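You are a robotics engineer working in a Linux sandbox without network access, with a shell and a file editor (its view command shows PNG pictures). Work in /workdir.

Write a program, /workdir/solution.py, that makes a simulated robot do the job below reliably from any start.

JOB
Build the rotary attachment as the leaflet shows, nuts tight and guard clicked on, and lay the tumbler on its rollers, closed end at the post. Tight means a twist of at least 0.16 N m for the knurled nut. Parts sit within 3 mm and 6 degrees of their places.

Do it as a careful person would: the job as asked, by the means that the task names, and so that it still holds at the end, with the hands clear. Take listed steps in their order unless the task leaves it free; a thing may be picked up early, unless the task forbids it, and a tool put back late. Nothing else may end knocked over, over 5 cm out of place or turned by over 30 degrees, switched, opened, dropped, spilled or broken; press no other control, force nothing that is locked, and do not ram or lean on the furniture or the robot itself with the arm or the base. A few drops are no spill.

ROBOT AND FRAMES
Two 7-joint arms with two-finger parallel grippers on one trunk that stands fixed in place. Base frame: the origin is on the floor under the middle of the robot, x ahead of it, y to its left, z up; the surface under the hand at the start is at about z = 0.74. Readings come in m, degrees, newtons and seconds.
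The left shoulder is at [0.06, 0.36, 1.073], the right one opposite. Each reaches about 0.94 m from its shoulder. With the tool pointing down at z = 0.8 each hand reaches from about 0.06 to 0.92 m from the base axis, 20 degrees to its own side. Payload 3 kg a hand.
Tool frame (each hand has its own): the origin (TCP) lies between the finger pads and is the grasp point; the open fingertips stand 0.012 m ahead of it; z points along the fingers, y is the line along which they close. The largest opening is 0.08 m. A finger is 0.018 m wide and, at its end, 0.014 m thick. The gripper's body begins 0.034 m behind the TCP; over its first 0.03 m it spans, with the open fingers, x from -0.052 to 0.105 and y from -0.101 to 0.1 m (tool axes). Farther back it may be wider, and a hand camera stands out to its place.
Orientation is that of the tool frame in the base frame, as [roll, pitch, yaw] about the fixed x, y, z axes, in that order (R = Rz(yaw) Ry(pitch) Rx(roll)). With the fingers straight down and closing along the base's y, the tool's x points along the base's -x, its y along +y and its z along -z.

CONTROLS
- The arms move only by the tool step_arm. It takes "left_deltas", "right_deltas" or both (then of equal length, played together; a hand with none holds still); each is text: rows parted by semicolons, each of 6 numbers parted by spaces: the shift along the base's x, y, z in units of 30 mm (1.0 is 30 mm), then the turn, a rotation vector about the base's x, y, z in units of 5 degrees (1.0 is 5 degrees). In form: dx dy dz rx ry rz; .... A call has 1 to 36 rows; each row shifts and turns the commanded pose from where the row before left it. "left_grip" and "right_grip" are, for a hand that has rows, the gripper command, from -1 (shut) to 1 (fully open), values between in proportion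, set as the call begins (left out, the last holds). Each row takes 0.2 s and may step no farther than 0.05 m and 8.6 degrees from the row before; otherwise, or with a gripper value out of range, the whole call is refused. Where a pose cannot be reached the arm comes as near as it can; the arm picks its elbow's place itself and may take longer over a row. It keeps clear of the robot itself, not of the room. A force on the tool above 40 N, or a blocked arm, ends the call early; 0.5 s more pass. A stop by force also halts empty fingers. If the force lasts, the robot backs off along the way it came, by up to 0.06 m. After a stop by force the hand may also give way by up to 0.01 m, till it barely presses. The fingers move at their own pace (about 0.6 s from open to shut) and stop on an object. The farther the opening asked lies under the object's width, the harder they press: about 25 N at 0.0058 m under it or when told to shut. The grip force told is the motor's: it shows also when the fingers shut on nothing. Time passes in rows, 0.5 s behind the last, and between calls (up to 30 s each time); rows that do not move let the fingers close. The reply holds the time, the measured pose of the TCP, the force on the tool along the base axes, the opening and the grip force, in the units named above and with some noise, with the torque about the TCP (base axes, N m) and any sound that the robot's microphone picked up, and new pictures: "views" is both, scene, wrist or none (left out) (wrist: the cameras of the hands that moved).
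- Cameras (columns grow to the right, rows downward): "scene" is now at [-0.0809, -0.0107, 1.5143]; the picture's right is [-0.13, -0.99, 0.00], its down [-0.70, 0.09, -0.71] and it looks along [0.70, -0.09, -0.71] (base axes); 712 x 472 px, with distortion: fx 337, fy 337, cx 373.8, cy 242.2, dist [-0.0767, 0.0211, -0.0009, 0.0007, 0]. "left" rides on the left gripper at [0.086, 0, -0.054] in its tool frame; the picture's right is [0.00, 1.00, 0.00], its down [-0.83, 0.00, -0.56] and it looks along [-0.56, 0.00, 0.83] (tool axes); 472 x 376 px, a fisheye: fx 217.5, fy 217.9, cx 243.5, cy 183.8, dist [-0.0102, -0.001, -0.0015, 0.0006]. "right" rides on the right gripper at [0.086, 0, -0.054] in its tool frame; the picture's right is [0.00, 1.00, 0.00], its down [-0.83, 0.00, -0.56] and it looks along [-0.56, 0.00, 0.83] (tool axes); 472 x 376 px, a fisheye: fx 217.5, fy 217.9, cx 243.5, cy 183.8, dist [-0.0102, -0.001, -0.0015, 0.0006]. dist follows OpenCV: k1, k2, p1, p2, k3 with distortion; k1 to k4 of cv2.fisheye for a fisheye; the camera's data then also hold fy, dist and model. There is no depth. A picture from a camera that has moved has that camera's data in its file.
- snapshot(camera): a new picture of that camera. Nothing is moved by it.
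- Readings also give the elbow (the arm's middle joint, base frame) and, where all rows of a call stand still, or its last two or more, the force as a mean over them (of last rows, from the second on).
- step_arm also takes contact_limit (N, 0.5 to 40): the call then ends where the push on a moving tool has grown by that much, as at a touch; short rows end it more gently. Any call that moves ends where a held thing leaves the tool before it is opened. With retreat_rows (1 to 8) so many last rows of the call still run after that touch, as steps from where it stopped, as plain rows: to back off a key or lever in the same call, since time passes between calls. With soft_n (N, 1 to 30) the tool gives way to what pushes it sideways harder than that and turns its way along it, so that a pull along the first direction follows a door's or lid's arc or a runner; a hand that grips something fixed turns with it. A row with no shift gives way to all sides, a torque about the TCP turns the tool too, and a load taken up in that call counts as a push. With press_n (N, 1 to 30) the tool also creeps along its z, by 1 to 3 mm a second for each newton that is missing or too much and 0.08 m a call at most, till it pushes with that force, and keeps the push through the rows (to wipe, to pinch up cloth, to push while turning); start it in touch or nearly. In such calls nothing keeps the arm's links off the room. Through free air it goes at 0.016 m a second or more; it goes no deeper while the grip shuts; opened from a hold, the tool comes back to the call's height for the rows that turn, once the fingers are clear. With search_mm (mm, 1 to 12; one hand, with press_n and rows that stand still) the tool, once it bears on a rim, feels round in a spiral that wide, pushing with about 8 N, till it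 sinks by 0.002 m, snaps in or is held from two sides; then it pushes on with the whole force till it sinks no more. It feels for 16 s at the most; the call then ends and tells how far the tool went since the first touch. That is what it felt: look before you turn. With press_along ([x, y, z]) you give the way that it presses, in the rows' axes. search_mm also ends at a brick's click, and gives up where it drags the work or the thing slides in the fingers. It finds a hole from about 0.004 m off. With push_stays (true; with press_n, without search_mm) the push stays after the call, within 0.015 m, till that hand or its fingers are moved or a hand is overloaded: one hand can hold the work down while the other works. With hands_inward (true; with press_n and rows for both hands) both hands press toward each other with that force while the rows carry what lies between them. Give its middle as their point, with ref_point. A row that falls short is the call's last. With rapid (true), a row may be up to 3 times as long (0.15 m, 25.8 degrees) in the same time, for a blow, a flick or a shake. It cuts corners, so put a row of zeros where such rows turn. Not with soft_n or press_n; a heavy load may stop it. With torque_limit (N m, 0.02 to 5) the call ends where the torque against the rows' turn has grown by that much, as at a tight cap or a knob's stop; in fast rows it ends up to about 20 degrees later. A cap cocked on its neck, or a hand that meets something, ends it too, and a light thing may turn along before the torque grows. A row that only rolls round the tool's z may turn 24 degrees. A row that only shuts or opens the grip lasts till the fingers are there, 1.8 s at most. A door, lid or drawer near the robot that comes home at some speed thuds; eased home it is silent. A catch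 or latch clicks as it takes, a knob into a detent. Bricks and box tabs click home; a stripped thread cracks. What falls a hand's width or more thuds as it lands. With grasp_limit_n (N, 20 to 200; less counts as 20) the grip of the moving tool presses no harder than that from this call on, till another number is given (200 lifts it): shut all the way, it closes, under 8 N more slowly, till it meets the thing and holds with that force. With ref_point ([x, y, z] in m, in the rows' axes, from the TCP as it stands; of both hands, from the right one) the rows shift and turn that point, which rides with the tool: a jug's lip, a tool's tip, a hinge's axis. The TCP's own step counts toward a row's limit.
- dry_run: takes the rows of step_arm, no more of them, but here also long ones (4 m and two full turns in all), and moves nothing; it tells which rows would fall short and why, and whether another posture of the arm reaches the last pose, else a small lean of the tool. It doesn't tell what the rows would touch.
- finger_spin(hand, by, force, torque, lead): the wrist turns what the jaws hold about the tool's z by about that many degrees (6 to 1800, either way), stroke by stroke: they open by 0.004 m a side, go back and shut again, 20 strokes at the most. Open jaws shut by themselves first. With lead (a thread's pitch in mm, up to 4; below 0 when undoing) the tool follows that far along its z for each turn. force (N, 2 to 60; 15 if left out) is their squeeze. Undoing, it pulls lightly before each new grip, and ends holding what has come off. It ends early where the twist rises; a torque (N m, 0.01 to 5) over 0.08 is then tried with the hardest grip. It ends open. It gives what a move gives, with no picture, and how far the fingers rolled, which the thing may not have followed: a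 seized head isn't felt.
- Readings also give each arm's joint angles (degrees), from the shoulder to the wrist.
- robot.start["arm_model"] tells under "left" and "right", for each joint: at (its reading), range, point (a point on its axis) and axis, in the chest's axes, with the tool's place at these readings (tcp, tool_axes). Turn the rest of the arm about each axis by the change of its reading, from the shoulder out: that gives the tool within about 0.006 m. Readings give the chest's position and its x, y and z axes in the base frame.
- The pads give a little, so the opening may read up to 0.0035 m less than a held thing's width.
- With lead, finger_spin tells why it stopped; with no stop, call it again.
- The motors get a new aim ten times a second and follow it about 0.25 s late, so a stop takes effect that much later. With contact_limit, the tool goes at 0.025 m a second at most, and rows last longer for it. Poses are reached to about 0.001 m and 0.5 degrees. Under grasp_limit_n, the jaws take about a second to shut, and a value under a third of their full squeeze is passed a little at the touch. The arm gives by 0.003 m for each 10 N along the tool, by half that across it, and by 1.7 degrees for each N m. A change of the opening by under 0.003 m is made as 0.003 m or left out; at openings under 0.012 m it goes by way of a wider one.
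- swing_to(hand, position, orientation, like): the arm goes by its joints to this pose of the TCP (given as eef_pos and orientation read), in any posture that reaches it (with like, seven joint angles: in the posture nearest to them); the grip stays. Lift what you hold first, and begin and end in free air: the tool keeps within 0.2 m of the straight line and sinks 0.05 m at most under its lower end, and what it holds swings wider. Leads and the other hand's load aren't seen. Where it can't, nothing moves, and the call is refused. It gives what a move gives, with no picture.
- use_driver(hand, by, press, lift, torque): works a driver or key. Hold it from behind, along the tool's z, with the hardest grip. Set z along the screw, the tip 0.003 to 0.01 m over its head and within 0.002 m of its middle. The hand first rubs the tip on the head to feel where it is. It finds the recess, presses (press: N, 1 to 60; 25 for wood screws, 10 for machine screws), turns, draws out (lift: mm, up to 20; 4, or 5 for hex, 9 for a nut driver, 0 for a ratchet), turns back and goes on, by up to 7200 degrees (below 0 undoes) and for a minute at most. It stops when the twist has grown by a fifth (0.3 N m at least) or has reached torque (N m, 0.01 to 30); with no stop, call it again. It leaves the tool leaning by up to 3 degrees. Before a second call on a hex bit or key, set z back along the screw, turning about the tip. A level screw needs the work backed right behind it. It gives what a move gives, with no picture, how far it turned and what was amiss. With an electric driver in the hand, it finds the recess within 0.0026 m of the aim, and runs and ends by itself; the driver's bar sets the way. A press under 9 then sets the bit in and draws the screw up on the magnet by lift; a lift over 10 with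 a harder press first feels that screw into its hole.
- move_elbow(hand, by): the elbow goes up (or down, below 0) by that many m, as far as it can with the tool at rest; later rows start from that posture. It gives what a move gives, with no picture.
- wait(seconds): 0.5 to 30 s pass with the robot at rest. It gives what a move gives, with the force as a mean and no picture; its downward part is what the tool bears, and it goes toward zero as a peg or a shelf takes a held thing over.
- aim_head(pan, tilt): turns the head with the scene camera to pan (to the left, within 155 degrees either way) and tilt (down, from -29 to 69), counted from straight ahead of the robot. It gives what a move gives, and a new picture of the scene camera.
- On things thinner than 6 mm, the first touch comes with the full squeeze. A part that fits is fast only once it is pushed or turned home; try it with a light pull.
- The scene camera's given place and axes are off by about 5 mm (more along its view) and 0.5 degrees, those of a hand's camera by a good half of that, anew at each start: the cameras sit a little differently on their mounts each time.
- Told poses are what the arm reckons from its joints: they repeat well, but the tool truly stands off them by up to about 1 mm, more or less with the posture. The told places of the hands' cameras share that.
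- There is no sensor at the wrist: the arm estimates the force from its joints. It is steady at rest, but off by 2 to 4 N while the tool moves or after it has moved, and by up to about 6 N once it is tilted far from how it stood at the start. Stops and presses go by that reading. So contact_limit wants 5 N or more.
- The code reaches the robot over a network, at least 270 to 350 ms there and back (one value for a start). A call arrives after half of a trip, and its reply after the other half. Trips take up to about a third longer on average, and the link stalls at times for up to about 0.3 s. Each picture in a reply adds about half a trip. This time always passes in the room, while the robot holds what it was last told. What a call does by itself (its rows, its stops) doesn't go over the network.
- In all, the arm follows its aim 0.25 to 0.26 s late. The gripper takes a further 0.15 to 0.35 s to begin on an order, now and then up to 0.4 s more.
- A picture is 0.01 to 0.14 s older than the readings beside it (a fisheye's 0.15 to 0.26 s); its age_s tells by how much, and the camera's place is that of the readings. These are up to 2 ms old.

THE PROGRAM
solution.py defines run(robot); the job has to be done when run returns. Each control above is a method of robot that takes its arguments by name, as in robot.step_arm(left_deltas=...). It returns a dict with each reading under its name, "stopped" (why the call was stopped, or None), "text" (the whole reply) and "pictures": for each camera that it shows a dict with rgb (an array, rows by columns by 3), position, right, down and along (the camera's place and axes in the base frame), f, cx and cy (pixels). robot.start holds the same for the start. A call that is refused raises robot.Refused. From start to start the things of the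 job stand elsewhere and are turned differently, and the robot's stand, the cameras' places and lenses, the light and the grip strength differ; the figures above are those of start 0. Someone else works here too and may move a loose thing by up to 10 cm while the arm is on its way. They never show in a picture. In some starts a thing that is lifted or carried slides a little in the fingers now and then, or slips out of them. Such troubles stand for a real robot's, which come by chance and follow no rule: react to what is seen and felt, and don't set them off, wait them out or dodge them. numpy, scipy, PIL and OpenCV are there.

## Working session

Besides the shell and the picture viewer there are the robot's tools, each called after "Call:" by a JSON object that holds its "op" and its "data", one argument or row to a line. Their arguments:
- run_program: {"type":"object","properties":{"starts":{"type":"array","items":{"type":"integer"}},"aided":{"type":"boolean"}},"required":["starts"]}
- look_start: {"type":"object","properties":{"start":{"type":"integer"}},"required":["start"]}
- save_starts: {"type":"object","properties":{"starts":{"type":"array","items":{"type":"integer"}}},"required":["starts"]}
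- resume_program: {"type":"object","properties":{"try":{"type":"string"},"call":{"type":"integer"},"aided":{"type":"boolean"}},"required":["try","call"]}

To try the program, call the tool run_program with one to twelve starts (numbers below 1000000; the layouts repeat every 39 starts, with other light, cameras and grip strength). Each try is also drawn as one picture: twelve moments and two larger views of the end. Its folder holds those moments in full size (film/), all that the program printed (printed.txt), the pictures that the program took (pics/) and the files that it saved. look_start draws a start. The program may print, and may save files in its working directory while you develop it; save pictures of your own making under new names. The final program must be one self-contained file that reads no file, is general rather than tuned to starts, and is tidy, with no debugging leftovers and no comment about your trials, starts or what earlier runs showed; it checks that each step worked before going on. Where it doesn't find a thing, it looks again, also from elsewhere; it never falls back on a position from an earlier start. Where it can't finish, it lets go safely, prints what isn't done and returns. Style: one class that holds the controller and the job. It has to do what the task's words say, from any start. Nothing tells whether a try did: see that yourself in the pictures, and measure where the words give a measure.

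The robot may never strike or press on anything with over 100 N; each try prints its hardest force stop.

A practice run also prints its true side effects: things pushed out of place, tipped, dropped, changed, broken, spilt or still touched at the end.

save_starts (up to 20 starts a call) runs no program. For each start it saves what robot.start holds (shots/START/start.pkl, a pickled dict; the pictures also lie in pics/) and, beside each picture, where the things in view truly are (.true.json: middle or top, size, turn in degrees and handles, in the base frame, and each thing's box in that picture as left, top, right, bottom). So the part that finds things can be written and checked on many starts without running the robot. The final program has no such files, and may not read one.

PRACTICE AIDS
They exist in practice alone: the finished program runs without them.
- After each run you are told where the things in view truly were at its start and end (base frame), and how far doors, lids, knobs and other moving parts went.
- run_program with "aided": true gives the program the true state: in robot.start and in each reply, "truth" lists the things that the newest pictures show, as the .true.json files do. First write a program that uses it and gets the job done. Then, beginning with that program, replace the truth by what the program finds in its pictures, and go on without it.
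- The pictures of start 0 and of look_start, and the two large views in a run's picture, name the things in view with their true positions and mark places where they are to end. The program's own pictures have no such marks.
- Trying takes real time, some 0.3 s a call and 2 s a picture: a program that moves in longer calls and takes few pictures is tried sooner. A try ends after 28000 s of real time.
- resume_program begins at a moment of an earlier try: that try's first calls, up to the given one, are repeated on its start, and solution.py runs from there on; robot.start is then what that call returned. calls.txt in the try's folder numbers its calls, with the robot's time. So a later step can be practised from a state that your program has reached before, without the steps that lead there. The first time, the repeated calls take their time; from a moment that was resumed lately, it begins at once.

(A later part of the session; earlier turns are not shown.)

```bash
cd /workdir; cat parts/f_job.py; cat parts/b_parts.py
```

```text
    # Handling

    def take(self, leg):
        """Looks at a thing from just above and grips it. Tells False if it lay otherwise than the leg needs."""
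        hand, thing, kind = leg.hand, leg.thing, leg.thing.kind
        grip, width, tool = leg.grip, leg.width, leg.tools[0]
        opening = min(width + leg.ground.spare, 0.08)
        expected = thing.pose = tool @ inverse(grip)
        way = way_out(tool, opening, kind, thing.pose)
        hover = max(HOVER, carry(thing.pose, kind.skin)[:, 2].max() + 0.008 - lowest(tool[None], opening)[0])
        self.travel(hand, shifted(tool, hover * way), opening, look=True)
        if not self.confirm(thing, [self.view(hand)]):
            return False
        tools = np.array([shifted(thing.pose @ grip, lift * way) for lift in (0, MM, 2 * MM)])
        roomy = np.isfinite(rate(hand, tools, opening, tight(leg.ground)))
        if not (roomy.any() and np.all(np.less(mismatch(kind, expected, thing.pose), (0.01, 15)))):
            return False
        tool = tools[roomy.argmax()]
        grip = inverse(thing.pose) @ tool
        self.home_in(hand, shifted(tool, (hover - 0.02) * way))
        if not self.move(hand, tool, 0.007, contact_limit=9) and self.tool(hand)[2, 3] > tool[2, 3] + 2 * MM:
            raise RuntimeError(f'the fingers met something on the way down to the {kind.name}')
        self.grip(hand, 0)
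        slack = (inverse(self.tool(hand)) @ tool)[:3, 3] * [1, 0, 1]
        if leg.rough and self.opening(hand) > EMPTY:
            width, square = self.opening(hand), squared(kind, grip, self.opening(hand))
            grip = grip if square is None else square
        if not width - 3.5 * MM < self.opening(hand) < width + 2 * MM:
            raise RuntimeError(f'the fingers did not close on the {kind.name} as they should')
        thing.in_hand = thing.taken = shifted(inverse(grip), slack)
        thing.width, thing.home, thing.square = width, thing.pose, not leg.rough
        up = upward(tool) @ tool[:3, :3]
        thing.axes, self.held = np.array([np.cross(Y, up), Y, up]).T, thing
        return True

    def let_go(self, hand):
        """Opens the fingers a little and draws them up, for a look at what they held."""
        thing, self.held = self.held, None
        self.grip(hand, min(self.opening(hand) + PUT_SPARE + 0.5 * MM, 0.08))
        tool = self.aims[hand]
        way = way_out(tool, self.opening(hand), thing.kind, tool @ thing.in_hand) if thing else upward(tool)
        clear = shifted(tool, BACK_OFF * way)
        above = shifted(clear, (HOVER - BACK_OFF) * upward(tool))
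        if not self.play(hand, blend(hand, tool, clear, 0.02) + blend(hand, clear, above, 0.02), look=True):
            raise RuntimeError(f'the {hand} hand was stopped as it let go: {self.reply["stopped"]}')
        return self.view(hand)

    def put_away(self, hand, stops):
        """Sets the held thing down on the best of some stopovers or, if it is not held fit for them, anywhere else."""
        thing, ground, near = self.held, self.ground(), distance_from(np.array([0.68, 0.1 * HANDS[hand]]))
        anywhere = [(spots, 50 + 5 * rank + near(np.array(spots)[:, :3, 3])) for rank, up in enumerate(thing.kind.rests)
                    if (spots := free_spots(thing.kind, up, ground, self.desk, near))]
        ways, opening = [], thing.width + PUT_SPARE
        for (spots, rests), (risk, margins) in itertools.product(stops + anywhere, ((0, ground), (4, tight(ground)))):
            costs, tools = holds(hand, thing.kind, spots, inverse(thing.in_hand)[None], np.array([opening]), 0, margins, ease=True)
            costs = costs[:, 0] + rests
            for row in np.argsort(costs)[:min(6, np.isfinite(costs).sum())]:
                tool = tools[row, 0]
                clear = shifted(tool, BACK_OFF * way_out(tool, opening, thing.kind, tool @ thing.in_hand))
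                cost = costs[row] + risk + min(crowding(clear[None], opening, margins)[0], 60)
                ways.append(Record(cost=cost, tool=tool, spot=spots[row]))
        way = cheapest(ways)
        if np.isinf(way.cost):
            raise RuntimeError(f'there is no place to put the {thing.kind.name} down')
        self.travel(hand, shifted(way.tool, 0.015 * Z))
        self.move(hand, shifted(way.tool, -0.5 * MM * Z), 0.005, contact_limit=6)
        square = thing.square and mismatch(thing.kind, way.tool @ thing.in_hand, way.spot)[1] < 3
        thing.pose, thing.sure = way.spot, thing.sure and square
        view = self.let_go(hand)
        self.confirm(thing, [view] if square else None)

    def shift(self, leg):
        """Moves a thing to a spot on the table."""
        if self.take(leg):
            self.put_away(leg.hand, leg.stops)

    def drag(self, thing):
        """Slides a thing that cannot be gripped where it lies toward open ground."""
        self.confirm(thing)
        way = self.tow(thing) if any(other is thing for other in self.things) else cheapest(())
        if np.isfinite(way.cost):
            self.travel(way.hand, shifted(way.tool, 0.03 * Z), 0)
            self.grip(way.hand, 0)
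            self.move(way.hand, shifted(way.tool, -0.008 * Z), 0.004, contact_limit=6)
            start = self.aims[way.hand]
            path = [start] * 4 + blend(way.hand, start, shifted(start, way.shift), 0.009)
            self.play(way.hand, path, press_n=7, press_along=[0, 0, -1], soft_n=14)
            thing.pose, thing.sure = shifted(thing.pose, (self.aims[way.hand] - start)[:3, 3]), False
            self.let_go(way.hand)
            self.confirm(thing)

    def insert(self, leg):
        """Carries the held thing over its place, lines it up by sight and lowers it there."""
        hand, thing, kind, ground = leg.hand, self.held, self.held.kind, leg.ground
        opening = thing.width + PUT_SPARE
        tool = hold(hand, kind, leg.target, inverse(thing.in_hand), opening, ground)
        if tool is None:
            raise RuntimeError(f'the {kind.name} cannot go to its place as it is held')
        seat = inverse(self.base.pose) @ tool @ thing.in_hand
        entry = shifted(seat, kind.entry)
        points = carry(self.base.pose @ entry, kind.skin)
        high, gate = 8 * MM - headroom(ground.near, points), 3 * MM - headroom(ground.close, points)

        def aim(place, lift):
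            return shifted(self.base.pose @ place @ inverse(thing.in_hand), lift * Z)

        def check_room():
            if np.isinf(rate(hand, aim(seat, MM)[None], opening, tight(terrain(self.others(thing), None), 1.4))[0]):
                raise RuntimeError(f'the hand has no room to bring the {kind.name} home as it is held')

        top = max(carry(other.pose, other.kind.skin)[:, 2].max() for other in [self.base, *self.seated()])
        for first in (max(high, top + 8 * MM - points[:, 2].min()), high):
            for lift in (first, high, high, high):
                self.travel(hand, aim(entry, lift), look=True)
                self.sight_held(self.view(hand))
                stayed = self.track_base(hand)
                check_room()
                if stayed and mismatch(kind, thing.pose, shifted(self.base.pose @ entry, high * Z))[0] < 6 * MM:
                    break
            else:
                raise RuntimeError(f'the {kind.name} cannot be lined up with its place')
            self.home_in(hand, aim(entry, high - 2 * MM), aim(entry, gate))
            if kind is TUMBLER:
                self.move(hand, aim(seat, gate), 0.004, contact_limit=6)
            if self.lower(hand, aim(entry if kind is NUT else seat, -0.5 * MM)[2, 3]):
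                return seat
            self.move(hand, lifted(self.tool(hand), aim(entry, high)[2, 3]), 0.02)
        raise RuntimeError(f'the {kind.name} does not go in')

    def lower(self, hand, height):
        """Lowers the held thing till the tool is at a height. Tells whether it can be let go there.

        Held up on a pin's tip, it is rubbed round till it drops on. A block that binds halfway down its
        long pin slides home by itself.
        """
        for tried, radius in enumerate((2.5, 3.5, 2.5, 4.5, None)):
            self.move(hand, lifted(self.aims[hand], height), 0.007, contact_limit=7)
            short = self.tool(hand)[2, 3] - height
            if short < 2.5 * MM or radius is None or self.held.kind is TUMBLER:
                return short < 3.5 * MM
            if self.held.kind is BLOCK and tried and 15 * MM < short < 33 * MM:
                return True
            self.note(f'the {self.held.kind.name} is held up {short / MM:.0f} mm above its place')
            start, times = self.aims[hand], np.linspace(0, 1, 23)
            swirl = radius * np.minimum(1, np.minimum(1.6 * times, 8 - 8 * times)) * np.exp(17j * times)
            depths = np.minimum(2.5 + 3.5 * times, short / MM + 1)
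            rub = [shifted(start, np.array([side.real, side.imag, -depth]) * MM) for side, depth in zip(swirl, depths)]
            self.play(hand, rub, contact_limit=30)
            self.play(hand, [frame(self.tool(hand)[:3, 3], start[:3, :3])])

    def sits(self, thing, seat, views, within):
        """Whether the views show a thing in its seat; its pose is brought up to date either way."""
        thing.pose = self.base.pose @ seat
        self.sight_base(views)
        seen = Record(kind=thing.kind, pose=self.base.pose @ seat)
        fit([seen], views, self.others(thing), [ON_PINS], (10, 6, 4, 2.5, 1.5))
        distance, turn = mismatch(thing.kind, seen.pose, self.base.pose @ seat)
        thing.pose, thing.quality, thing.off = seen.pose, seen.quality, distance
        return seen.quality > 0.85 * CONVINCING and distance < within and turn < 5

    def check(self, thing, seat, view):
        """Whether a thing sits in its seat, by the view at hand or else by a look from two sides. One view doesn't tell if the post leans."""
        if thing.kind is not POST and self.sits(thing, seat, [view], 2.5 * MM):
            return True
        return self.sits(thing, seat, self.look_around(thing), 3.5 * MM)

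    def recover(self):
        """Brings the working hand back to being empty and clear after a step went wrong."""
        hand, fallen = self.working, self.dropped
        if self.held:
            self.put_away(hand, [([self.held.home], np.array([53]))])
        elif hand:
            self.let_go(hand)
        if fallen:
            self.things, self.dropped = self.others(fallen), None
            self.take_stock()
            if self.missing(fallen.kind):
                self.hunt(fallen.kind, self.unexplained(middle(fallen)))

    # The leaflet's steps

    def persist(self, step, patience):
        """Repeats a step until it tells that it is done, recovering from so many setbacks. Tells whether it got done."""
        self.setbacks = 0
        for attempt in range(patience + 10):
            self.unrest = self.setbacks + max(0, attempt - 4) / 2
            try:
                if self.troubled:
                    self.recover()
                    self.troubled = False
                if step():
                    return True
            except (RuntimeError, ValueError) as trouble:
                self.note(trouble)
                self.setbacks, self.troubled = self.setbacks + 1, True
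                if self.setbacks > patience:
                    break
        return False

    def mount(self, kind, seat):
        """Does one leg of bringing a loose thing of a kind into a seat. Tells whether it now sits there."""
        leg = self.plan(kind, self.base.pose @ shifted(seat, kind.entry * (kind is NUT)))
        if np.isinf(leg.cost) or (leg.ground.slack and self.setbacks in (5, 7)):
            stuck = self.strays() or self.loose(kind)
            self.drag(leg.thing if np.isfinite(leg.cost) else stuck[self.setbacks % len(stuck)])
            raise RuntimeError(f'no hand had room for the {kind.name}')
        if leg.stops:
            self.shift(leg)
        elif self.take(leg):
            thing, leg.target, self.heard = self.held, self.base.pose @ seat, ''
            place = self.insert(leg)
            if self.check(thing, shifted(place, kind.entry * (kind is NUT)), self.let_go(leg.hand)):
                thing.seat, thing.pose = place, self.base.pose @ place
                thing.fast, thing.thread = kind is not NUT and kind is not GUARD, kind.entry[2]
                return True
            self.note(f'the {kind.name} does not sit in its place')
            self.confirm(thing)
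        return False

    def twist(self, stroke, squeeze, degrees, step, **options):
        """Grips the nut, turns it clockwise, lets go and turns the hand back. Tells whether the turn was made in full."""
        hand, nut = stroke.hand, stroke.thing
        start = shifted(nut.pose @ stroke.grip, nut.thread * Z)
        quick = 22 if start[2, 2] < -0.99 else 11

        def after(turn):
            return shifted(turned(start, rot(Z, -turn), nut.pose[:3, 3]), -min(nut.thread, turn / 360 * NUT_PITCH) * Z)

        if np.linalg.norm(start[:3, 3] - self.aims[hand][:3, 3]) > 0.5 * MM:
            self.home_in(hand, start)
        self.grip(hand, squeeze)
        if not 0.019 < self.opening(hand) < 0.0245:
            raise RuntimeError('the fingers did not close on the nut as they should')
        turns = np.linspace(0, degrees, math.ceil(degrees / min(step, quick)) + 2)[1:]
        free = self.play(hand, map(after, turns), rapid=step > 8, **options)
        if self.opening(hand) < 0.019:
            raise RuntimeError('the fingers slid off the nut')
        self.grip(hand, NUT_OPEN)
        made = degrees / 2 - math.degrees(rotvec(self.aims[hand][:3, :3] @ after(degrees / 2)[:3, :3].T)[2])
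        made = float(np.clip(made, 0, degrees))
        sunk = min(nut.thread, made / 360 * NUT_PITCH)
        way_back = [shifted(turned(start, rot(Z, -turn), nut.pose[:3, 3]), -sunk * Z)
                    for turn in np.linspace(made, 0, math.ceil(made / quick) + 2)[1:]]
        nut.thread -= sunk
        if not self.play(hand, way_back, look=True, rapid=True):
            raise RuntimeError(f'the {hand} hand was stopped over the nut: {self.reply["stopped"]}')
        if not self.sight_base([self.view(hand)], search=False):
            raise RuntimeError('the base has moved under the hand')
        return free

    def tighten(self, nut):
        """Runs a nut down its stud, pulls it up with the hardest grip and tries whether it resists the twist asked for."""
        stroke = self.clear_plan(lambda ground: self.stroke(nut, ground(nut)), NUT)
        if np.isinf(stroke.cost):
            raise RuntimeError('no hand has room to turn the nut')
        if stroke.thing is not nut:
            self.shift(stroke)
            return False
        hand, sweep, was = stroke.hand, stroke.sweep, nut.pose
        self.travel(hand, shifted(nut.pose @ stroke.grip, 0.04 * Z), NUT_OPEN, look=True)
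        if not self.track_base(hand) or mismatch(NUT, was, nut.pose)[0] > 8 * MM:
            return False
        start = shifted(nut.pose @ stroke.grip, nut.thread * Z)
        self.home_in(hand, shifted(start, 0.02 * Z))
        if not self.move(hand, start, 0.005, contact_limit=9) and self.tool(hand)[2, 3] > start[2, 3] + 2 * MM:
            raise RuntimeError('the fingers met something on the way down to the nut')
        for _ in range(math.ceil(10 * 360 / sweep)):
            if nut.thread - sweep / 360 * NUT_PITCH > 0.4 * MM:
                self.twist(stroke, NUT_SOFT, sweep, 22)
            elif not self.twist(stroke, 0, sweep, 11, torque_limit=1.2 * NUT_TWIST):
                break
        for _ in range(4):
            for _ in range(math.ceil(100 / sweep)):
                self.twist(stroke, 0, min(sweep, 100), 8)
            if resists := not self.twist(stroke, 0, min(sweep, 50), 4, torque_limit=1.2 * NUT_TWIST):
                break
        if not self.check(nut, nut.seat, self.let_go(hand)):
            raise RuntimeError('the nut is not down on its bar')
        if not resists:
            raise RuntimeError('the nut does not come tight')
        return True

    def click(self, guard):
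        """Presses the guard down with shut fingers until it is heard to take."""
        tools = touching([carry(guard.pose, np.array([across, 0, 52]) * MM) for across in (0, 3, -3, 6, -6)], (0, 10, 20, 30))
        costs = lean_of(tools) / 20 + np.repeat([0, 0.3, 0.3, 0.6, 0.6], len(tools) // 5) + self.unrest * self.chance.random(len(tools))
        costs = {hand: rate(hand, tools, 0, self.ground(guard)) + costs + 0.3 * (hand != self.working) for hand in HANDS}
        hand = min(HANDS, key=lambda hand: costs[hand].min())
        if np.isinf(costs[hand].min()):
            raise RuntimeError('no hand can press the guard')
        tool = shifted(tools[costs[hand].argmin()], 6 * MM * Z)
        self.travel(hand, shifted(tool, 0.01 * Z), 0)
        self.grip(hand, 0)
        self.home_in(hand, tool)
        self.move(hand, shifted(tool, -(0.022 + 0.004 * self.setbacks) * Z), 0.002, contact_limit=23 + 3 * self.setbacks)
        self.move(hand, shifted(self.tool(hand), HOVER * Z), 0.02)
        self.play(hand, [self.aims[hand]], 0.05, look=True)
        if not self.check(guard, guard.seat, self.view(hand)):
            raise RuntimeError('the guard is not in its place')
        if 'snap' not in self.heard and 'click' not in self.heard:
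            raise RuntimeError('the guard did not click')
        return True

    def occupant(self, kind, seat):
        return next((thing for thing in self.seated(kind) if mismatch(kind, thing.seat, seat)[0] < 5 * MM), None)

    def build(self):
        """Goes through the leaflet's steps, as far as they can be done."""
        if self.strangers is None and not self.persist(self.survey, 2):
            return
        for kind in ORDER:
            self.persist(lambda: self.round_up(kind), 0)
        for kind in ORDER:
            for seat in sorted(kind.seats, key=lambda seat: (seat[0, 3] > 0, -(self.base.pose @ seat)[0, 3])):
                if not self.occupant(kind, seat) and not self.persist(lambda: self.mount(kind, seat), 10):
                    return
                thing, fasten = self.occupant(kind, seat), self.tighten if kind is NUT else self.click
                thing.fast = thing.fast or self.persist(lambda: fasten(thing), 3)
                self.note(f'{kind.name}: ' + ('done' if thing.fast else 'in place, but not fast'))

    def withdraw(self):
        """Takes the working hand out of the way."""
        if self.working:
            self.park(self.working)
        return True

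    def report(self):
        """Prints what is not done."""
        left = [f'{kind.name} not {"in place" if thing is None else "fast"}' for kind in ORDER for seat in kind.seats
                if (thing := self.occupant(kind, seat)) is None or not thing.fast]
        self.note('Not done: ' + ', '.join(left) if left else 'The attachment is built and the tumbler lies on its rollers.')

    def work(self):
        try:
            self.build()
        finally:
            self.troubled = self.troubled or self.held is not None or any(map(self.anchored, HANDS))
            self.persist(self.withdraw, 2)
            self.report()


def run(robot):
    RotaryBuilder(robot).work()
# ------------------------------------------------------------------------------------------- parts

SIDES = (1, -1)
PLATE_TOP = 14
ROWS = (-54.5, 118.5)
LYING = rot(Y, 90)


def kind_of(name, stuffs, shape, rests=(Z,), halves=False, twins=(), pinches=(), seats=(), sign=None, loose=False, entry=(0, 0, 0)):
    """A kind of thing.

    stuffs: the colours it is found by; rests: the own axes that can point up; halves: whether half a
    turn about its z leaves it the same; twins: turns (axis, degrees) after which it looks nearly the
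    same; pinches: (point in mm, closing axis, width in mm, cost); seats: its places in the plate's
    frame; sign: the shape to scan for, if not the whole; loose: whether it often lies askew; entry:
    where it is lowered to, from its seat, in mm.
    """
    is_round = all(solid.round for solid in shape)
    points = skin(shape, 4 * MM)
    bulk = max(shape, key=lambda solid: solid.half.prod()).stuff
    body = skin([solid for solid in shape if solid.stuff == bulk], 8 * MM)
    core = (body.min(0) + body.max(0)) / 2
    turns = range(0, 360, 15) if is_round else (0, 180) if halves else (0,)
    return Record(name=name, stuffs=stuffs.split(), shape=shape, rests=rests, round=is_round, pinches=pinches,
                  turns=np.array([frame(turn=rot(Z, a)) for a in turns]), twins=[turned(np.eye(4), rot(*twin), core) for twin in twins],
                  seats=seats, sign=sign or shape, loose=loose, entry=np.array(entry) * MM, skin=points, core=core,
                  middle=(points.min(0) + points.max(0)) / 2, radius=np.linalg.norm(np.ptp(points, axis=0)) / 2)


def thing_of(kind, pose):
    """A thing that is not built in yet. It is sure if it cannot have been taken for a look-alike pose."""
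    return Record(kind=kind, pose=pose, seat=None, quality=0, sure=False)


def seat(u, v, height, turn=None):
    return frame(np.array([u, v, PLATE_TOP + height]) * MM, turn)


def pins(diameter, us, vs, top):
    return [rod('steel', diameter, u, v, (13, top)) for u in us for v in vs]


BASE = kind_of('base', 'blue', [box('blue', (-140, 140), (-60, 60), (3, 13.3))]
               + pins(4.5, [-113.5], (29, -29), 27) + pins(4, [-80], (50, -50), 24) + pins(5.5, [90.5], [0], 36)
               + pins(4.5, ROWS, (35, -35), 58) + pins(4, ROWS, (13, -13), 25) + pins(5.5, ROWS, [0], 73),
               sign=[box('blue', (-140, 140), (-60, 60), (3, 13.3))])
TRAY = kind_of('tray', 'white', [box('white', (-45, 45), (-127, 127), (0, 5))]
               + [box('white', (23 * s, 33 * s), (43.5, 123.5), (5, 13)) for s in SIDES]
               + [rod('steel', 4, 0, y, (5, top)) for y, top in ((3.5, 12), (-51.5, 12), (-101.5, 22))],
               sign=[box('white', (-45, 45), (-127, 127), (0, 5))])
LEAFLET = kind_of('leaflet', 'white', [moved(box('white', (0, 1), (-211, 211), (0, 297)), frame(2 * MM * Z, rot(Y, 30)))],
                  sign=[box('white', (0, 16), (-211, 211), (0, 4))])
CRADLE = kind_of('cradle', 'white', [box('white', (-50, 68), (-29, 29), (0, 4))]
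                 + [box('white', x, (-29, 29), (4, 10)) for x in ((-42, -30), (48, 60))]
                 + [box('white', x, (13.5 * s, 20 * s), (10, 25)) for x in ((-42, -30), (48, 60)) for s in SIDES])
BLOCK = kind_of('bearing block', 'brass', [box('brass', (-8, 8), (-17, 17), (0, 26))]
                + [box('brass', (-8, 8), (5.5 * s, 17 * s), (26, 35)) for s in SIDES]
                + [rod('dark', 5.5, 0, 11 * s, z) for s in SIDES for z in ((35, 35.1), (-0.1, 0))],
                rests=(Z, X, Y, -Z), halves=True, twins=[(X, 90), (X, 180), (X, 270)],
                pinches=[((0, 0, 25), X, 16, 0), ((0, 0, 17), X, 16, 0.6), ((0, 0, 20), Y, 34, 1), ((0, 0, 28), Y, 34, 1.5),
                         ((0, 0, 9), Y, 34, 1.5)] + [((0, 8 * s, z), X, 16, 2) for s in SIDES for z in (9, 25)],
                seats=[seat(u, v, 0) for u in ROWS for v in (24, -24)])
MOTOR = kind_of('motor', 'black',
                [box('steel', (-21, 21), (-36, 36), (0, 8)), box('black', (-13, 13), (-20.4, 20.4), (8, 46)),
                 box('white', (-10.3, 10.3), (-7.1, 7.1), (46, 46.1)),
                 rod('steel', 5, (21, 29), 0, 24.5), rod('white', 19, (29, 39), 0, 24.5)]
                + [box('steel', (13 * s, 21 * s), (-21, 21), (8, 46)) for s in SIDES]
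                + [rod('dark', 6.6, 0, 29 * s, (8, 8.1)) for s in SIDES],
                rests=(Z, X, -Z, unit([0, 0.93, -0.367]), unit([0, -0.93, -0.367]), -X), twins=[(Z, 180)],
                pinches=[((0, 0, 32), Y, 41, 0), ((0, 0, 43), X, 42, 1), ((0, 0, 4), X, 42, 3)]
                + [((10 * s, 0, 34), Y, 41, 2) for s in SIDES]
                + [((0, y * s, z), X, 42, 3) for y, z in ((16, 40), (20, 30), (20, 18), (24, 5)) for s in SIDES],
                seats=[seat(-113.5, 0, 0)])
ROLLER = kind_of('roller', 'black', [rod('black', 26, 0, 0, (-65.5, 84)), rod('white', 30.5, 0, 0, (-107.5, -97.5)),
                                     rod('steel', 8, 0, 0, (-97.5, -65.5)), rod('steel', 8, 0, 0, (84, 108.5))],
                 rests=(X,), loose=True, twins=[(X, 180)],
                 pinches=[((0, 0, 8 + d), Y, 26, abs(d) / 40) for d in (0, -20, 20, -55, 60)],
                 seats=[seat(23.5, v, 30, LYING) for v in (24, -24)])
BAR = kind_of('keeper bar', 'red', [box('red', (-8, 8), (-42.8, 42.8), (0, 10.3))]
              + [rod('dark', d, 0, y, z) for d, y in ((6.5, 0), (5.5, 35), (5.5, -35)) for z in ((10.3, 10.4), (-0.1, 0))],
              rests=(Z, X), halves=True, loose=True, twins=[(Y, 90)],
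              pinches=[((0, y, 8), X, 16, abs(y) / 25) for y in (0, 14, -14, 30, -30)] + [((6, 0, 5.15), Z, 10, 1)],
              seats=[seat(u, 0, 35) for u in ROWS])
NUT = kind_of('knurled nut', 'black', [rod('black', 21.6, 0, 0, (4.6, 15)), rod('steel', 12, 0, 0, (0, 4.6)),
                                       rod('dark', 6, 0, 0, (15, 15.1)), rod('dark', 6, 0, 0, (-0.1, 0))],
              rests=(Z, unit(X + Z), X, -Z), loose=True, twins=[(X, 180)], pinches=[((0, 0, 11), Y, 22, 0)],
              seats=[seat(u, 0, 45) for u in ROWS], entry=(0, 0, 6))
GUARD = kind_of('gear guard', 'yellow', [box('yellow', (-9.5, 9.5), (-56, 56), (50, 54))]
                + [box('yellow', (-9.5, 9.5), (42 * s, 56 * s), (0, 50)) for s in SIDES],
                rests=(Z, X, -Z), halves=True,
                pinches=[((0, y, 53), X, 19, abs(y) / 60) for y in (0, 33, -33)]
                + [((0, 49 * s, 50), X, 19, 0.4) for s in SIDES] + [((0, 49 * s, z), Y, 14, 2) for s in SIDES for z in (12, 22, 29)],
                seats=[seat(-80, 0, 0)])
POST = kind_of('stop post', 'green white', [rod('white', 13.6, 0, 0, (0, 76.4)), rod('green', 13.6, 0, 0, (76.4, 94.6))],
               rests=(Z, X), pinches=[((0, 0, 84), Y, 14, 0), ((0, 0, 62), Y, 14, 0.5)], seats=[seat(90.5, 0, 0)])
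TUMBLER = kind_of('tumbler', 'black mirror', [rod('mirror', 56.4, 0, 0, (0, 112)), rod('black', 53.2, 0, 0, (112, 112.1))],
                  rests=(Z, X), twins=[(X, 180)], pinches=[((0, 0, z), Y, 56, (z - 56) / 40) for z in (56, 75, 85, 92, 99)],
                  seats=[seat(82.5, 0, 63.2, LYING.T)], entry=(-7, 0, 0))
ORDER = (BLOCK, MOTOR, ROLLER, BAR, NUT, GUARD, POST, TUMBLER)

HAND_BODY = [box('hand', (-21, 21), (-103, 103), (-100, -34)), box('hand', (20, 105), (-13, 13), (-85, -40)),
             box('hand', (-52, -20), (-25, 25), (-85, -38)), rod('hand', 96, 0, 0, (-260, -100))]


def fingers(opening, grow=0):
    """Both fingers in the tool frame at an opening (m), thickened by some millimetres."""
    inner = opening / MM / 2
    pieces = ((9, 0, 14.5, -6, 12), (9.5, 4, 21, -14, -5), (10.5, 3, 28, -34, -14))
    return [box('hand', (-w - grow, w + grow), (s * (inner + near), s * (inner + far + grow)), (back - grow, tip + grow))
            for w, near, far, back, tip in pieces for s in SIDES]


def resting(kind, up, yaw, at):
    """The pose of a thing that stands over a point with the given own axis up."""
    turn = rot(Z, yaw) @ swing(up, Z)
    centre = turn @ kind.middle
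    return frame(np.asarray(at) - [centre[0], centre[1], (kind.skin @ turn[2]).min()], turn)


def middle(thing):
    return carry(thing.pose, thing.kind.middle)


def mismatch(kind, a, b):
    """The distance (m) and the angle (degrees) between two poses of a thing, symmetry allowed for."""
    distance = np.linalg.norm(carry(a, kind.middle) - carry(b, kind.middle))
    if kind.round:
        return distance, angle(a[:3, 2], b[:3, 2])
    return distance, math.degrees(min(np.linalg.norm(rotvec((a @ turn)[:3, :3] @ b[:3, :3].T)) for turn in kind.turns))


def overlap(a, b):
    """Whether two things would be in the same place."""
    inside = gap(b.kind.shape, carry(inverse(b.pose) @ a.pose, a.kind.skin)).min() < -4 * MM
    return inside or (a.kind is b.kind and np.linalg.norm(middle(a) - middle(b)) < 0.012)
```

```bash
cd /workdir; sed -n 277,404p parts/e_job.py; cat dev/z_dev.py; cat dev/x_drop.py; cat dev/x_tow.py; cat dev/ed.py
```

```text
                    break
        return sorted(found, key=lambda thing: -thing.quality)[:wanted]

    def look_around(self, thing):
        """Two near views of a thing, from different sides."""
        point = middle(thing)
        return [view for yaw in (-45, 45) if (view := self.look_at(self.hand_for(point[1]), point, yaw, 0.18))]

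    def hand_for(self, y):
        return 'left' if y > 0.1 or (y > -0.1 and self.working == 'left') else 'right'

    def hunt(self, kind, near):
        """Looks for one more thing of a kind: from several sides around a point, then all over the table."""
        around = np.clip([(near[i] - 0.18, near[i] + 0.18) for i in (0, 1)], *np.transpose(AREA)[..., None])
        rounds = [(around, [(near[0], near[1], yaw) for yaw in (0, 70, -70)])]
        for y in sorted((-0.25, 0.05, 0.35), key=lambda y: abs(y - near[1])):
            rounds.append((AREA, [(x, y, yaw) for x, yaw in ((0.6, 45), (0.85, 0), (0.7, -45))]))
        self.rise()
        for area, stops in rounds:
            views = []
            for x, y, yaw in stops:
                views += filter(None, [self.look_at(self.hand_for(y), np.array([x, y, TABLE]), yaw)])
                for thing in self.seek(kind, views, 2, area, thorough=True) if len(views) > 1 else ():
                    if thing.quality > CERTAIN or yaw < 0:
                        self.things.append(thing)
                        if self.recognise(thing, self.look_around(thing) or views) and thing.quality > CONVINCING:
                            self.strangers = cleared(self.strangers, thing)
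                            return thing
                        self.things.pop()
        self.setbacks += 3
        raise RuntimeError(f'no {kind.name} was found')

    def unexplained(self, near):
        """The middle of the unknown thing on the desk that is nearest to a point; that point if there is none."""
        _, _, sizes, centres = cv2.connectedComponentsWithStats(((self.strangers > TABLE + 5 * MM) & self.desk).astype(np.uint8))
        places = [np.r_[MAP_CORNER + centre[::-1] * MM, TABLE] for centre in centres[1:][sizes[1:, -1] > 150]]
        return min(places, key=lambda place: np.linalg.norm(place - near), default=near)

    def round_up(self, kind):
        """Looks for a thing of a kind if one is missing. Tells whether all are known."""
        if self.missing(kind):
            self.hunt(kind, self.unexplained(self.base.pose[:3, 3]))
        return not self.missing(kind)

    def survey(self):
        """Finds the base and maps the table around it."""
        views = [self.view(hand) for hand in HANDS]
        further = [(hand, np.array([x, 0.15 * side, TABLE])) for x in (0.75, 0.6, 0.9) for hand, side in HANDS.items()]
        while not self.find_base(views):
            if not further:
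                raise RuntimeError('the base was not found')
            views += filter(None, [self.look_at(*further.pop(0), 0, 0.4)])
        self.map_table(self.tour())
        return True

    def tour(self):
        """Views of the table from all sides of the base."""
        stations = {'right': (((-0.02, -0.30), 0), ((-0.02, -0.12), 80), ((-0.12, -0.12), 40), ((-0.04, -0.05), -15)),
                    'left': (((0.04, 0.30), 0), ((-0.12, 0.30), 20), ((-0.10, 0.10), -85), ((-0.03, 0.08), 0))}
        return [view for hand in sorted(stations, key=lambda hand: hand != self.working) for offset, yaw in stations[hand]
                if (view := self.look_at(hand, self.base.pose[:3, 3] + (*offset, 0), yaw))]

    def find_base(self, views):
        ways = [thing_of(BASE, guess @ frame(turn=rot(Z, flip)))
                for guess in itertools.islice(scan(BASE, Z, views, [], AREA), 1) for flip in (0, 180)]
        for way in ways:
            fit([way], views, [], [RESTING], spans=(12, 8, 5, 3))
        ways = [way for way in ways if way.quality > 0.2]
        if ways:
            self.base = clearest(ways)
            self.things = [self.base]
        return bool(ways)

    def find_leaflet(self, views):
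        """Finds the leaflet, which leans behind the base and faces the robot, so as to keep clear of it."""
        behind = (self.base.pose[0, 3] + 0.06, AREA[0][1] + 0.05), AREA[1]
        ways = [thing_of(LEAFLET, guess @ frame(turn=rot(Z, 180 * (guess[0, 0] < 0))))
                for guess in itertools.islice(scan(LEAFLET, Z, views, self.things, behind), 4)]
        for way in ways:
            fit([way], views, self.things, [RESTING], spans=(12, 8, 6, 4, 2.5, 1.5))
        self.things += sorted((way for way in ways if way.quality > 0.7 * CONVINCING), key=lambda way: -way.quality)[:1]

    def map_table(self, views):
        """Calibrates the hand cameras on the base, then finds the parts and whatever else stands about."""
        cameras = list(self.cameras.values())
        self.find_base(views)
        fit(self.things, views, [], [RESTING], spans=(8, 6, 4, 2.5, 1.5), cameras=cameras)
        if self.base.quality < CONVINCING:
            raise RuntimeError('the base was not recognised')
        self.find_leaflet(views)
        self.desk, self.table_top = table_outlines(views, self.base.pose[1, 3])
        for kind in (TRAY, ROLLER, TUMBLER, MOTOR, GUARD, BAR, POST, BLOCK, NUT):
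            for thing in self.seek(kind, views, len(kind.seats) or 1):
                thing.sure = thing.quality > CERTAIN and thing.up is kind.rests[0] and kind is not NUT
                self.things.append(thing)
        for roller in self.loose(ROLLER):
            if roller.pose[2, 3] > TABLE + 0.018:
                yaw = math.degrees(math.atan2(roller.pose[1, 2], roller.pose[0, 2]))
                self.things.append(thing_of(CRADLE, frame((*roller.pose[:2, 3], TABLE), rot(Z, yaw))))
        for tray in self.loose(TRAY):
            ends = [side * carry(inverse(tray.pose), middle(thing))[1] for kind, side in ((BAR, 1), (POST, -1)) for thing in self.loose(kind)]
            tray.pose = tray.pose @ frame(turn=rot(Z, 180 * (sum(ends) < 0)))
        sure = [thing for thing in self.things if any(thing.kind is kind for kind in (BASE, TRAY, BLOCK, MOTOR, GUARD, POST))]
        fit(sure, views, self.things, [RESTING] * len(sure), spans=(2.5, 1.5), cameras=cameras)
        self.fill_in(views)

    def take_stock(self):
        """Finds all loose parts anew, since one that falls may knock others."""
        self.rise()
        views = self.tour()
        self.sight_base(views)
        for thing in self.loose():
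            was = thing.pose
            if not self.recognise(thing, views):
                self.things = self.others(thing)
            elif np.all(np.less(mismatch(thing.kind, was, thing.pose), (3 * MM, 8))):
                thing.pose = was
        self.fill_in(views)

    def fill_in(self, views):
        """Seeks the missing parts in any pose, maps what remains as obstacles and has a near look at the finds."""
        known = len(self.things)
        for kind in ORDER:
            self.things += self.seek(kind, views, self.missing(kind), thorough=True) if self.missing(kind) else []
        self.strangers = carve(views, self.things, self.desk, self.table_top)
        for thing in self.things[known:]:
            if not (self.recognise(thing, self.look_around(thing) or views) and thing.quality > CONVINCING):
                self.things, self.strangers = self.others(thing), relief_of([thing], self.strangers)


# ---- development layer (not part of the final file)
import pickle, io, os, time, traceback, zlib
KINDS = {k.name: k for k in (BASE, TRAY, LEAFLET, CRADLE) + ORDER}
TRUE = {'rotary base': BASE, 'bearing block': BLOCK, 'stepper motor': MOTOR, 'drive roller': ROLLER, 'keeper bar': BAR,
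        'knurled nut': NUT, 'gear guard': GUARD, 'stop post': POST, 'steel tumbler': TUMBLER}
class _P(pickle.Pickler):
    def persistent_id(self, o):
        if isinstance(o, Record) and getattr(o, 'name', None) in KINDS: return o.name
class _U(pickle.Unpickler):
    def persistent_load(self, n): return KINDS[n]
def _dumps(o):
    f = io.BytesIO(); _P(f).dump(o); return f.getvalue()
def read_log(folder):
    out = []
    with open(folder + '/log.pkl', 'rb') as f:
        while True:
            try: out.append(pickle.load(f))
            except Exception: return out
def reply_of(entry):
    r = dict(entry['reply']); r['pictures'] = {k: {**p, 'rgb': cv2.imdecode(p['rgb'], 1)} for k, p in (r.get('pictures') or {}).items()}; return r
def restore(b, log, n):
    """state as it was when call n had just been asked for"""
    es = [e for e in log if e['n'] <= n]
    vars(b).update(_U(io.BytesIO(es[-1]['state'])).load())
    maps = [e['maps'] for e in es if e['maps']]
    if maps: m = pickle.loads(zlib.decompress(maps[-1])); b.strangers, b.table_top, b.desk = m[0], m[1], m[-1]
    for t in b.things: vars(t).setdefault('sure',False)
    if b.held and not hasattr(b.held, 'taken'): b.held.taken = b.held.in_hand
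class Tap:
    def __init__(s, robot): s.r = robot; s.start = robot.start; s.Refused = robot.Refused; s.n = 0; s.sig = None; s.f = open('log.pkl', 'wb'); s.truth = {}
    def write(s, name, kw, reply):
        b = s.b; saved = [(t, vars(t).pop('relief', None)) for t in b.things + [b.held] * bool(b.held)]
        state = _dumps({k: v for k, v in vars(b).items() if k not in ('robot', 'reply', 'strangers', 'table_top', 'desk')})
        for t, r in saved:
            if r is not None: t.relief = r
        sig = None if b.strangers is None else float(b.strangers.sum(dtype=np.float64))
        maps = zlib.compress(pickle.dumps((b.strangers, b.table_top, b.desk)), 1) if sig != s.sig else None; s.sig = sig
        r = dict(reply); r['pictures'] = {k: {**p, 'rgb': cv2.imencode('.png', np.asarray(p['rgb']))[1]} for k, p in (r.get('pictures') or {}).items()}
        stack = '>'.join(f.name for f in traceback.extract_stack() if f.name in vars(RotaryBuilder) and f.name not in ('build', 'play', 'work', 'persist'))
        pickle.dump(dict(n=s.n, name=name, kw=kw, reply=r, state=state, maps=maps, stack=stack), s.f); s.f.flush()
    def __getattr__(s, name):
        def call(**kw):
            reply = getattr(s.r, name)(**kw); s.n += 1; s.write(name, kw, reply)
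            if reply.get('stopped') and 'press_n' not in kw and 'contact_limit' not in kw: s.b.log(f'STOP {reply["stopped"]}')
            return reply
        return call
def true_error(reply, thing):
    T = reply.get('truth') or []; T = T['things'] if isinstance(T, dict) else T
    c = [(middle(thing) - t['centre'], t) for t in T if TRUE.get(t['name']) is thing.kind]
    if not c: return ''
    d, t = min(c, key=lambda e: np.linalg.norm(e[0]))
    yaw = math.degrees(math.atan2(thing.pose[1, 0], thing.pose[0, 0]))
    return 'err %s yaw %.1f/%s tilt %.1f/%s' % (np.round(d / MM, 1), yaw, t['yaw'], angle(thing.pose[:3, 2], Z), t['tilt'])
class Dev(RotaryBuilder):
    def log(self, text):
        with open('trace.txt', 'a') as f: f.write(f'{self.robot.n:4d} {self.reply["clock"]:6.1f} {text}\n')
    def note(self, text):
        self.log('* %s' % text)
        if isinstance(text, ValueError): self.log(traceback.format_exc())
        if not str(text).endswith((': done','above its place')) and not str(text).startswith('press'): print(f'{self.robot.n} {str(text)[:110]}')
    def tell(self, tag, t): self.log('  %s %s q%.2f %s %s' % (tag, t.kind.name, getattr(t, 'quality', -1), np.round(middle(t) / MM).astype(int), true_error(self.reply, t)))
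    def map_table(self, views):
        super().map_table(views)
        for t in self.things:
            if t.kind is not CRADLE: self.tell('map', t)
    def recognise(self, thing, views):
        was = thing.pose; ok = super().recognise(thing, views); d, a = mismatch(thing.kind, was, thing.pose)
        self.tell('see%d(%s moved %.1f %.0f)' % (len(views), ok, d / MM, a), thing); return ok
    def sight_held(self, view):
        was = self.held.in_hand
        try: super().sight_held(view)
        finally: self.tell('held(slid %s %.1f)' % (np.round((carry(self.held.in_hand, self.held.kind.middle) - carry(was, self.held.kind.middle)) / MM, 1), mismatch(self.held.kind, was, self.held.in_hand)[1]), self.held)
    def sight_base(self, views, **k):
        was = self.base.pose; ok = super().sight_base(views, **k); self.tell('base(%s moved %s %.2f)' % (ok, np.round((self.base.pose - was)[:2, 3] / MM, 1), mismatch(BASE, was, self.base.pose)[1]), self.base); return ok
    def sits(self, thing, seat, views, within):
        ok = super().sits(thing, seat, views, within); self.tell('sits(%s off %.1f)' % (ok, thing.off / MM), thing); return ok
    def take(self, leg):
        self.log('take %s %s %s cost %.1f leans %s tight %d' % (leg.thing.kind.name, leg.hand, 'rough' if leg.rough else 'hop' if leg.stops else 'final', leg.cost, [round(angle(t[:3, 2], -Z)) for t in leg.tools if t is not None], leg.ground.slack))
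        return super().take(leg)
def run(robot):
    tap = Tap(robot); b = tap.b = Dev(tap); tap.write('start', {}, robot.start)
    if RESUME:
        restore(b, read_log('/workdir/runs/' + RESUME[0]), RESUME[1] + 1); tap.n = RESUME[1]
        for c in b.cameras.values(): vars(c).setdefault('mount', frame((0.086,0,-0.054),np.array([[0,1,0],[-0.8267,0,-0.5626],[-0.5626,0,0.8267]]).T))
    try: ENTRY(b)
    except Exception:
        b.log(traceback.format_exc()); print(traceback.format_exc()[-150:])
    print('end', tap.n, 'calls', b.reply['clock'], 's; cpu %.0f' % time.process_time())
ENTRY = lambda b: b.work()
RESUME = None
# practice drops (dev only)
ODDS = {'bearing block': .1, 'motor': .4, 'roller': .3, 'keeper bar': .3, 'knurled nut': .3, 'gear guard': .55, 'stop post': .4, 'tumbler': .25}
_path_to = Dev.path_to
def _dropping(self, hand, goal, opening):
    path = _path_to(self, hand, goal, opening); t = self.held
    D = globals().setdefault('_D', Record(rng=np.random.default_rng(int(abs(self.robot.start['right_eef_pos'][0]) * 1e4 + self.robot.start['pictures']['left']['cx'] * 100)), done=set()))
    if t and len(path) > 12 and t.kind.name not in D.done and D.rng.random() < ODDS[t.kind.name]:
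        D.done.add(t.kind.name); k = int(len(path) * D.rng.uniform(.12, .8))
        self.play(hand, path[:k]); self.held = None
        self.play(hand, path[k:k + 4], min(.08, self.opening(hand) + .012))
        t.pose = self.tool(hand) @ t.in_hand; self.dropped = t
        raise RuntimeError(f'DROP {t.kind.name} {k}/{len(path)} slipped out')
    return path
Dev.path_to = _dropping
_drag = Dev.tow
def _tow(self, t):
    w = _drag(self, t); self.log('tow %s %s' % (t.kind.name, (w.hand, np.round(w.shift * 1e3), round(float(lean_of(w.tool)))) if np.isfinite(w.cost) else None)); return w
Dev.tow = _tow
_drag = Dev.tow
def _tow(self, t):
    w = _drag(self, t); self.log('tow %s %s' % (t.kind.name, (w.hand, np.round(w.shift * 1e3), round(float(lean_of(w.tool)))) if np.isfinite(w.cost) else None)); return w
Dev.tow = _tow
# tiny edit helper:  with Ed('parts/x.py') as R: R(old,new)
class Ed:
    def __init__(s,p): s.p='/workdir/'+p; s.t=open(s.p).read()
    def __enter__(s): return s
    def __call__(s,a,b,n=1):
        assert s.t.count(a)==n,(s.t.count(a),a); s.t=s.t.replace(a,b)
    def between(s,a,z,b):
        i=s.t.index(a); j=s.t.index(z,i+1) if z else len(s.t); s.t=s.t[:i]+b+s.t[j:]
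    def __exit__(s,e,*_):
        if e is None: open(s.p,'w').write(s.t)
```

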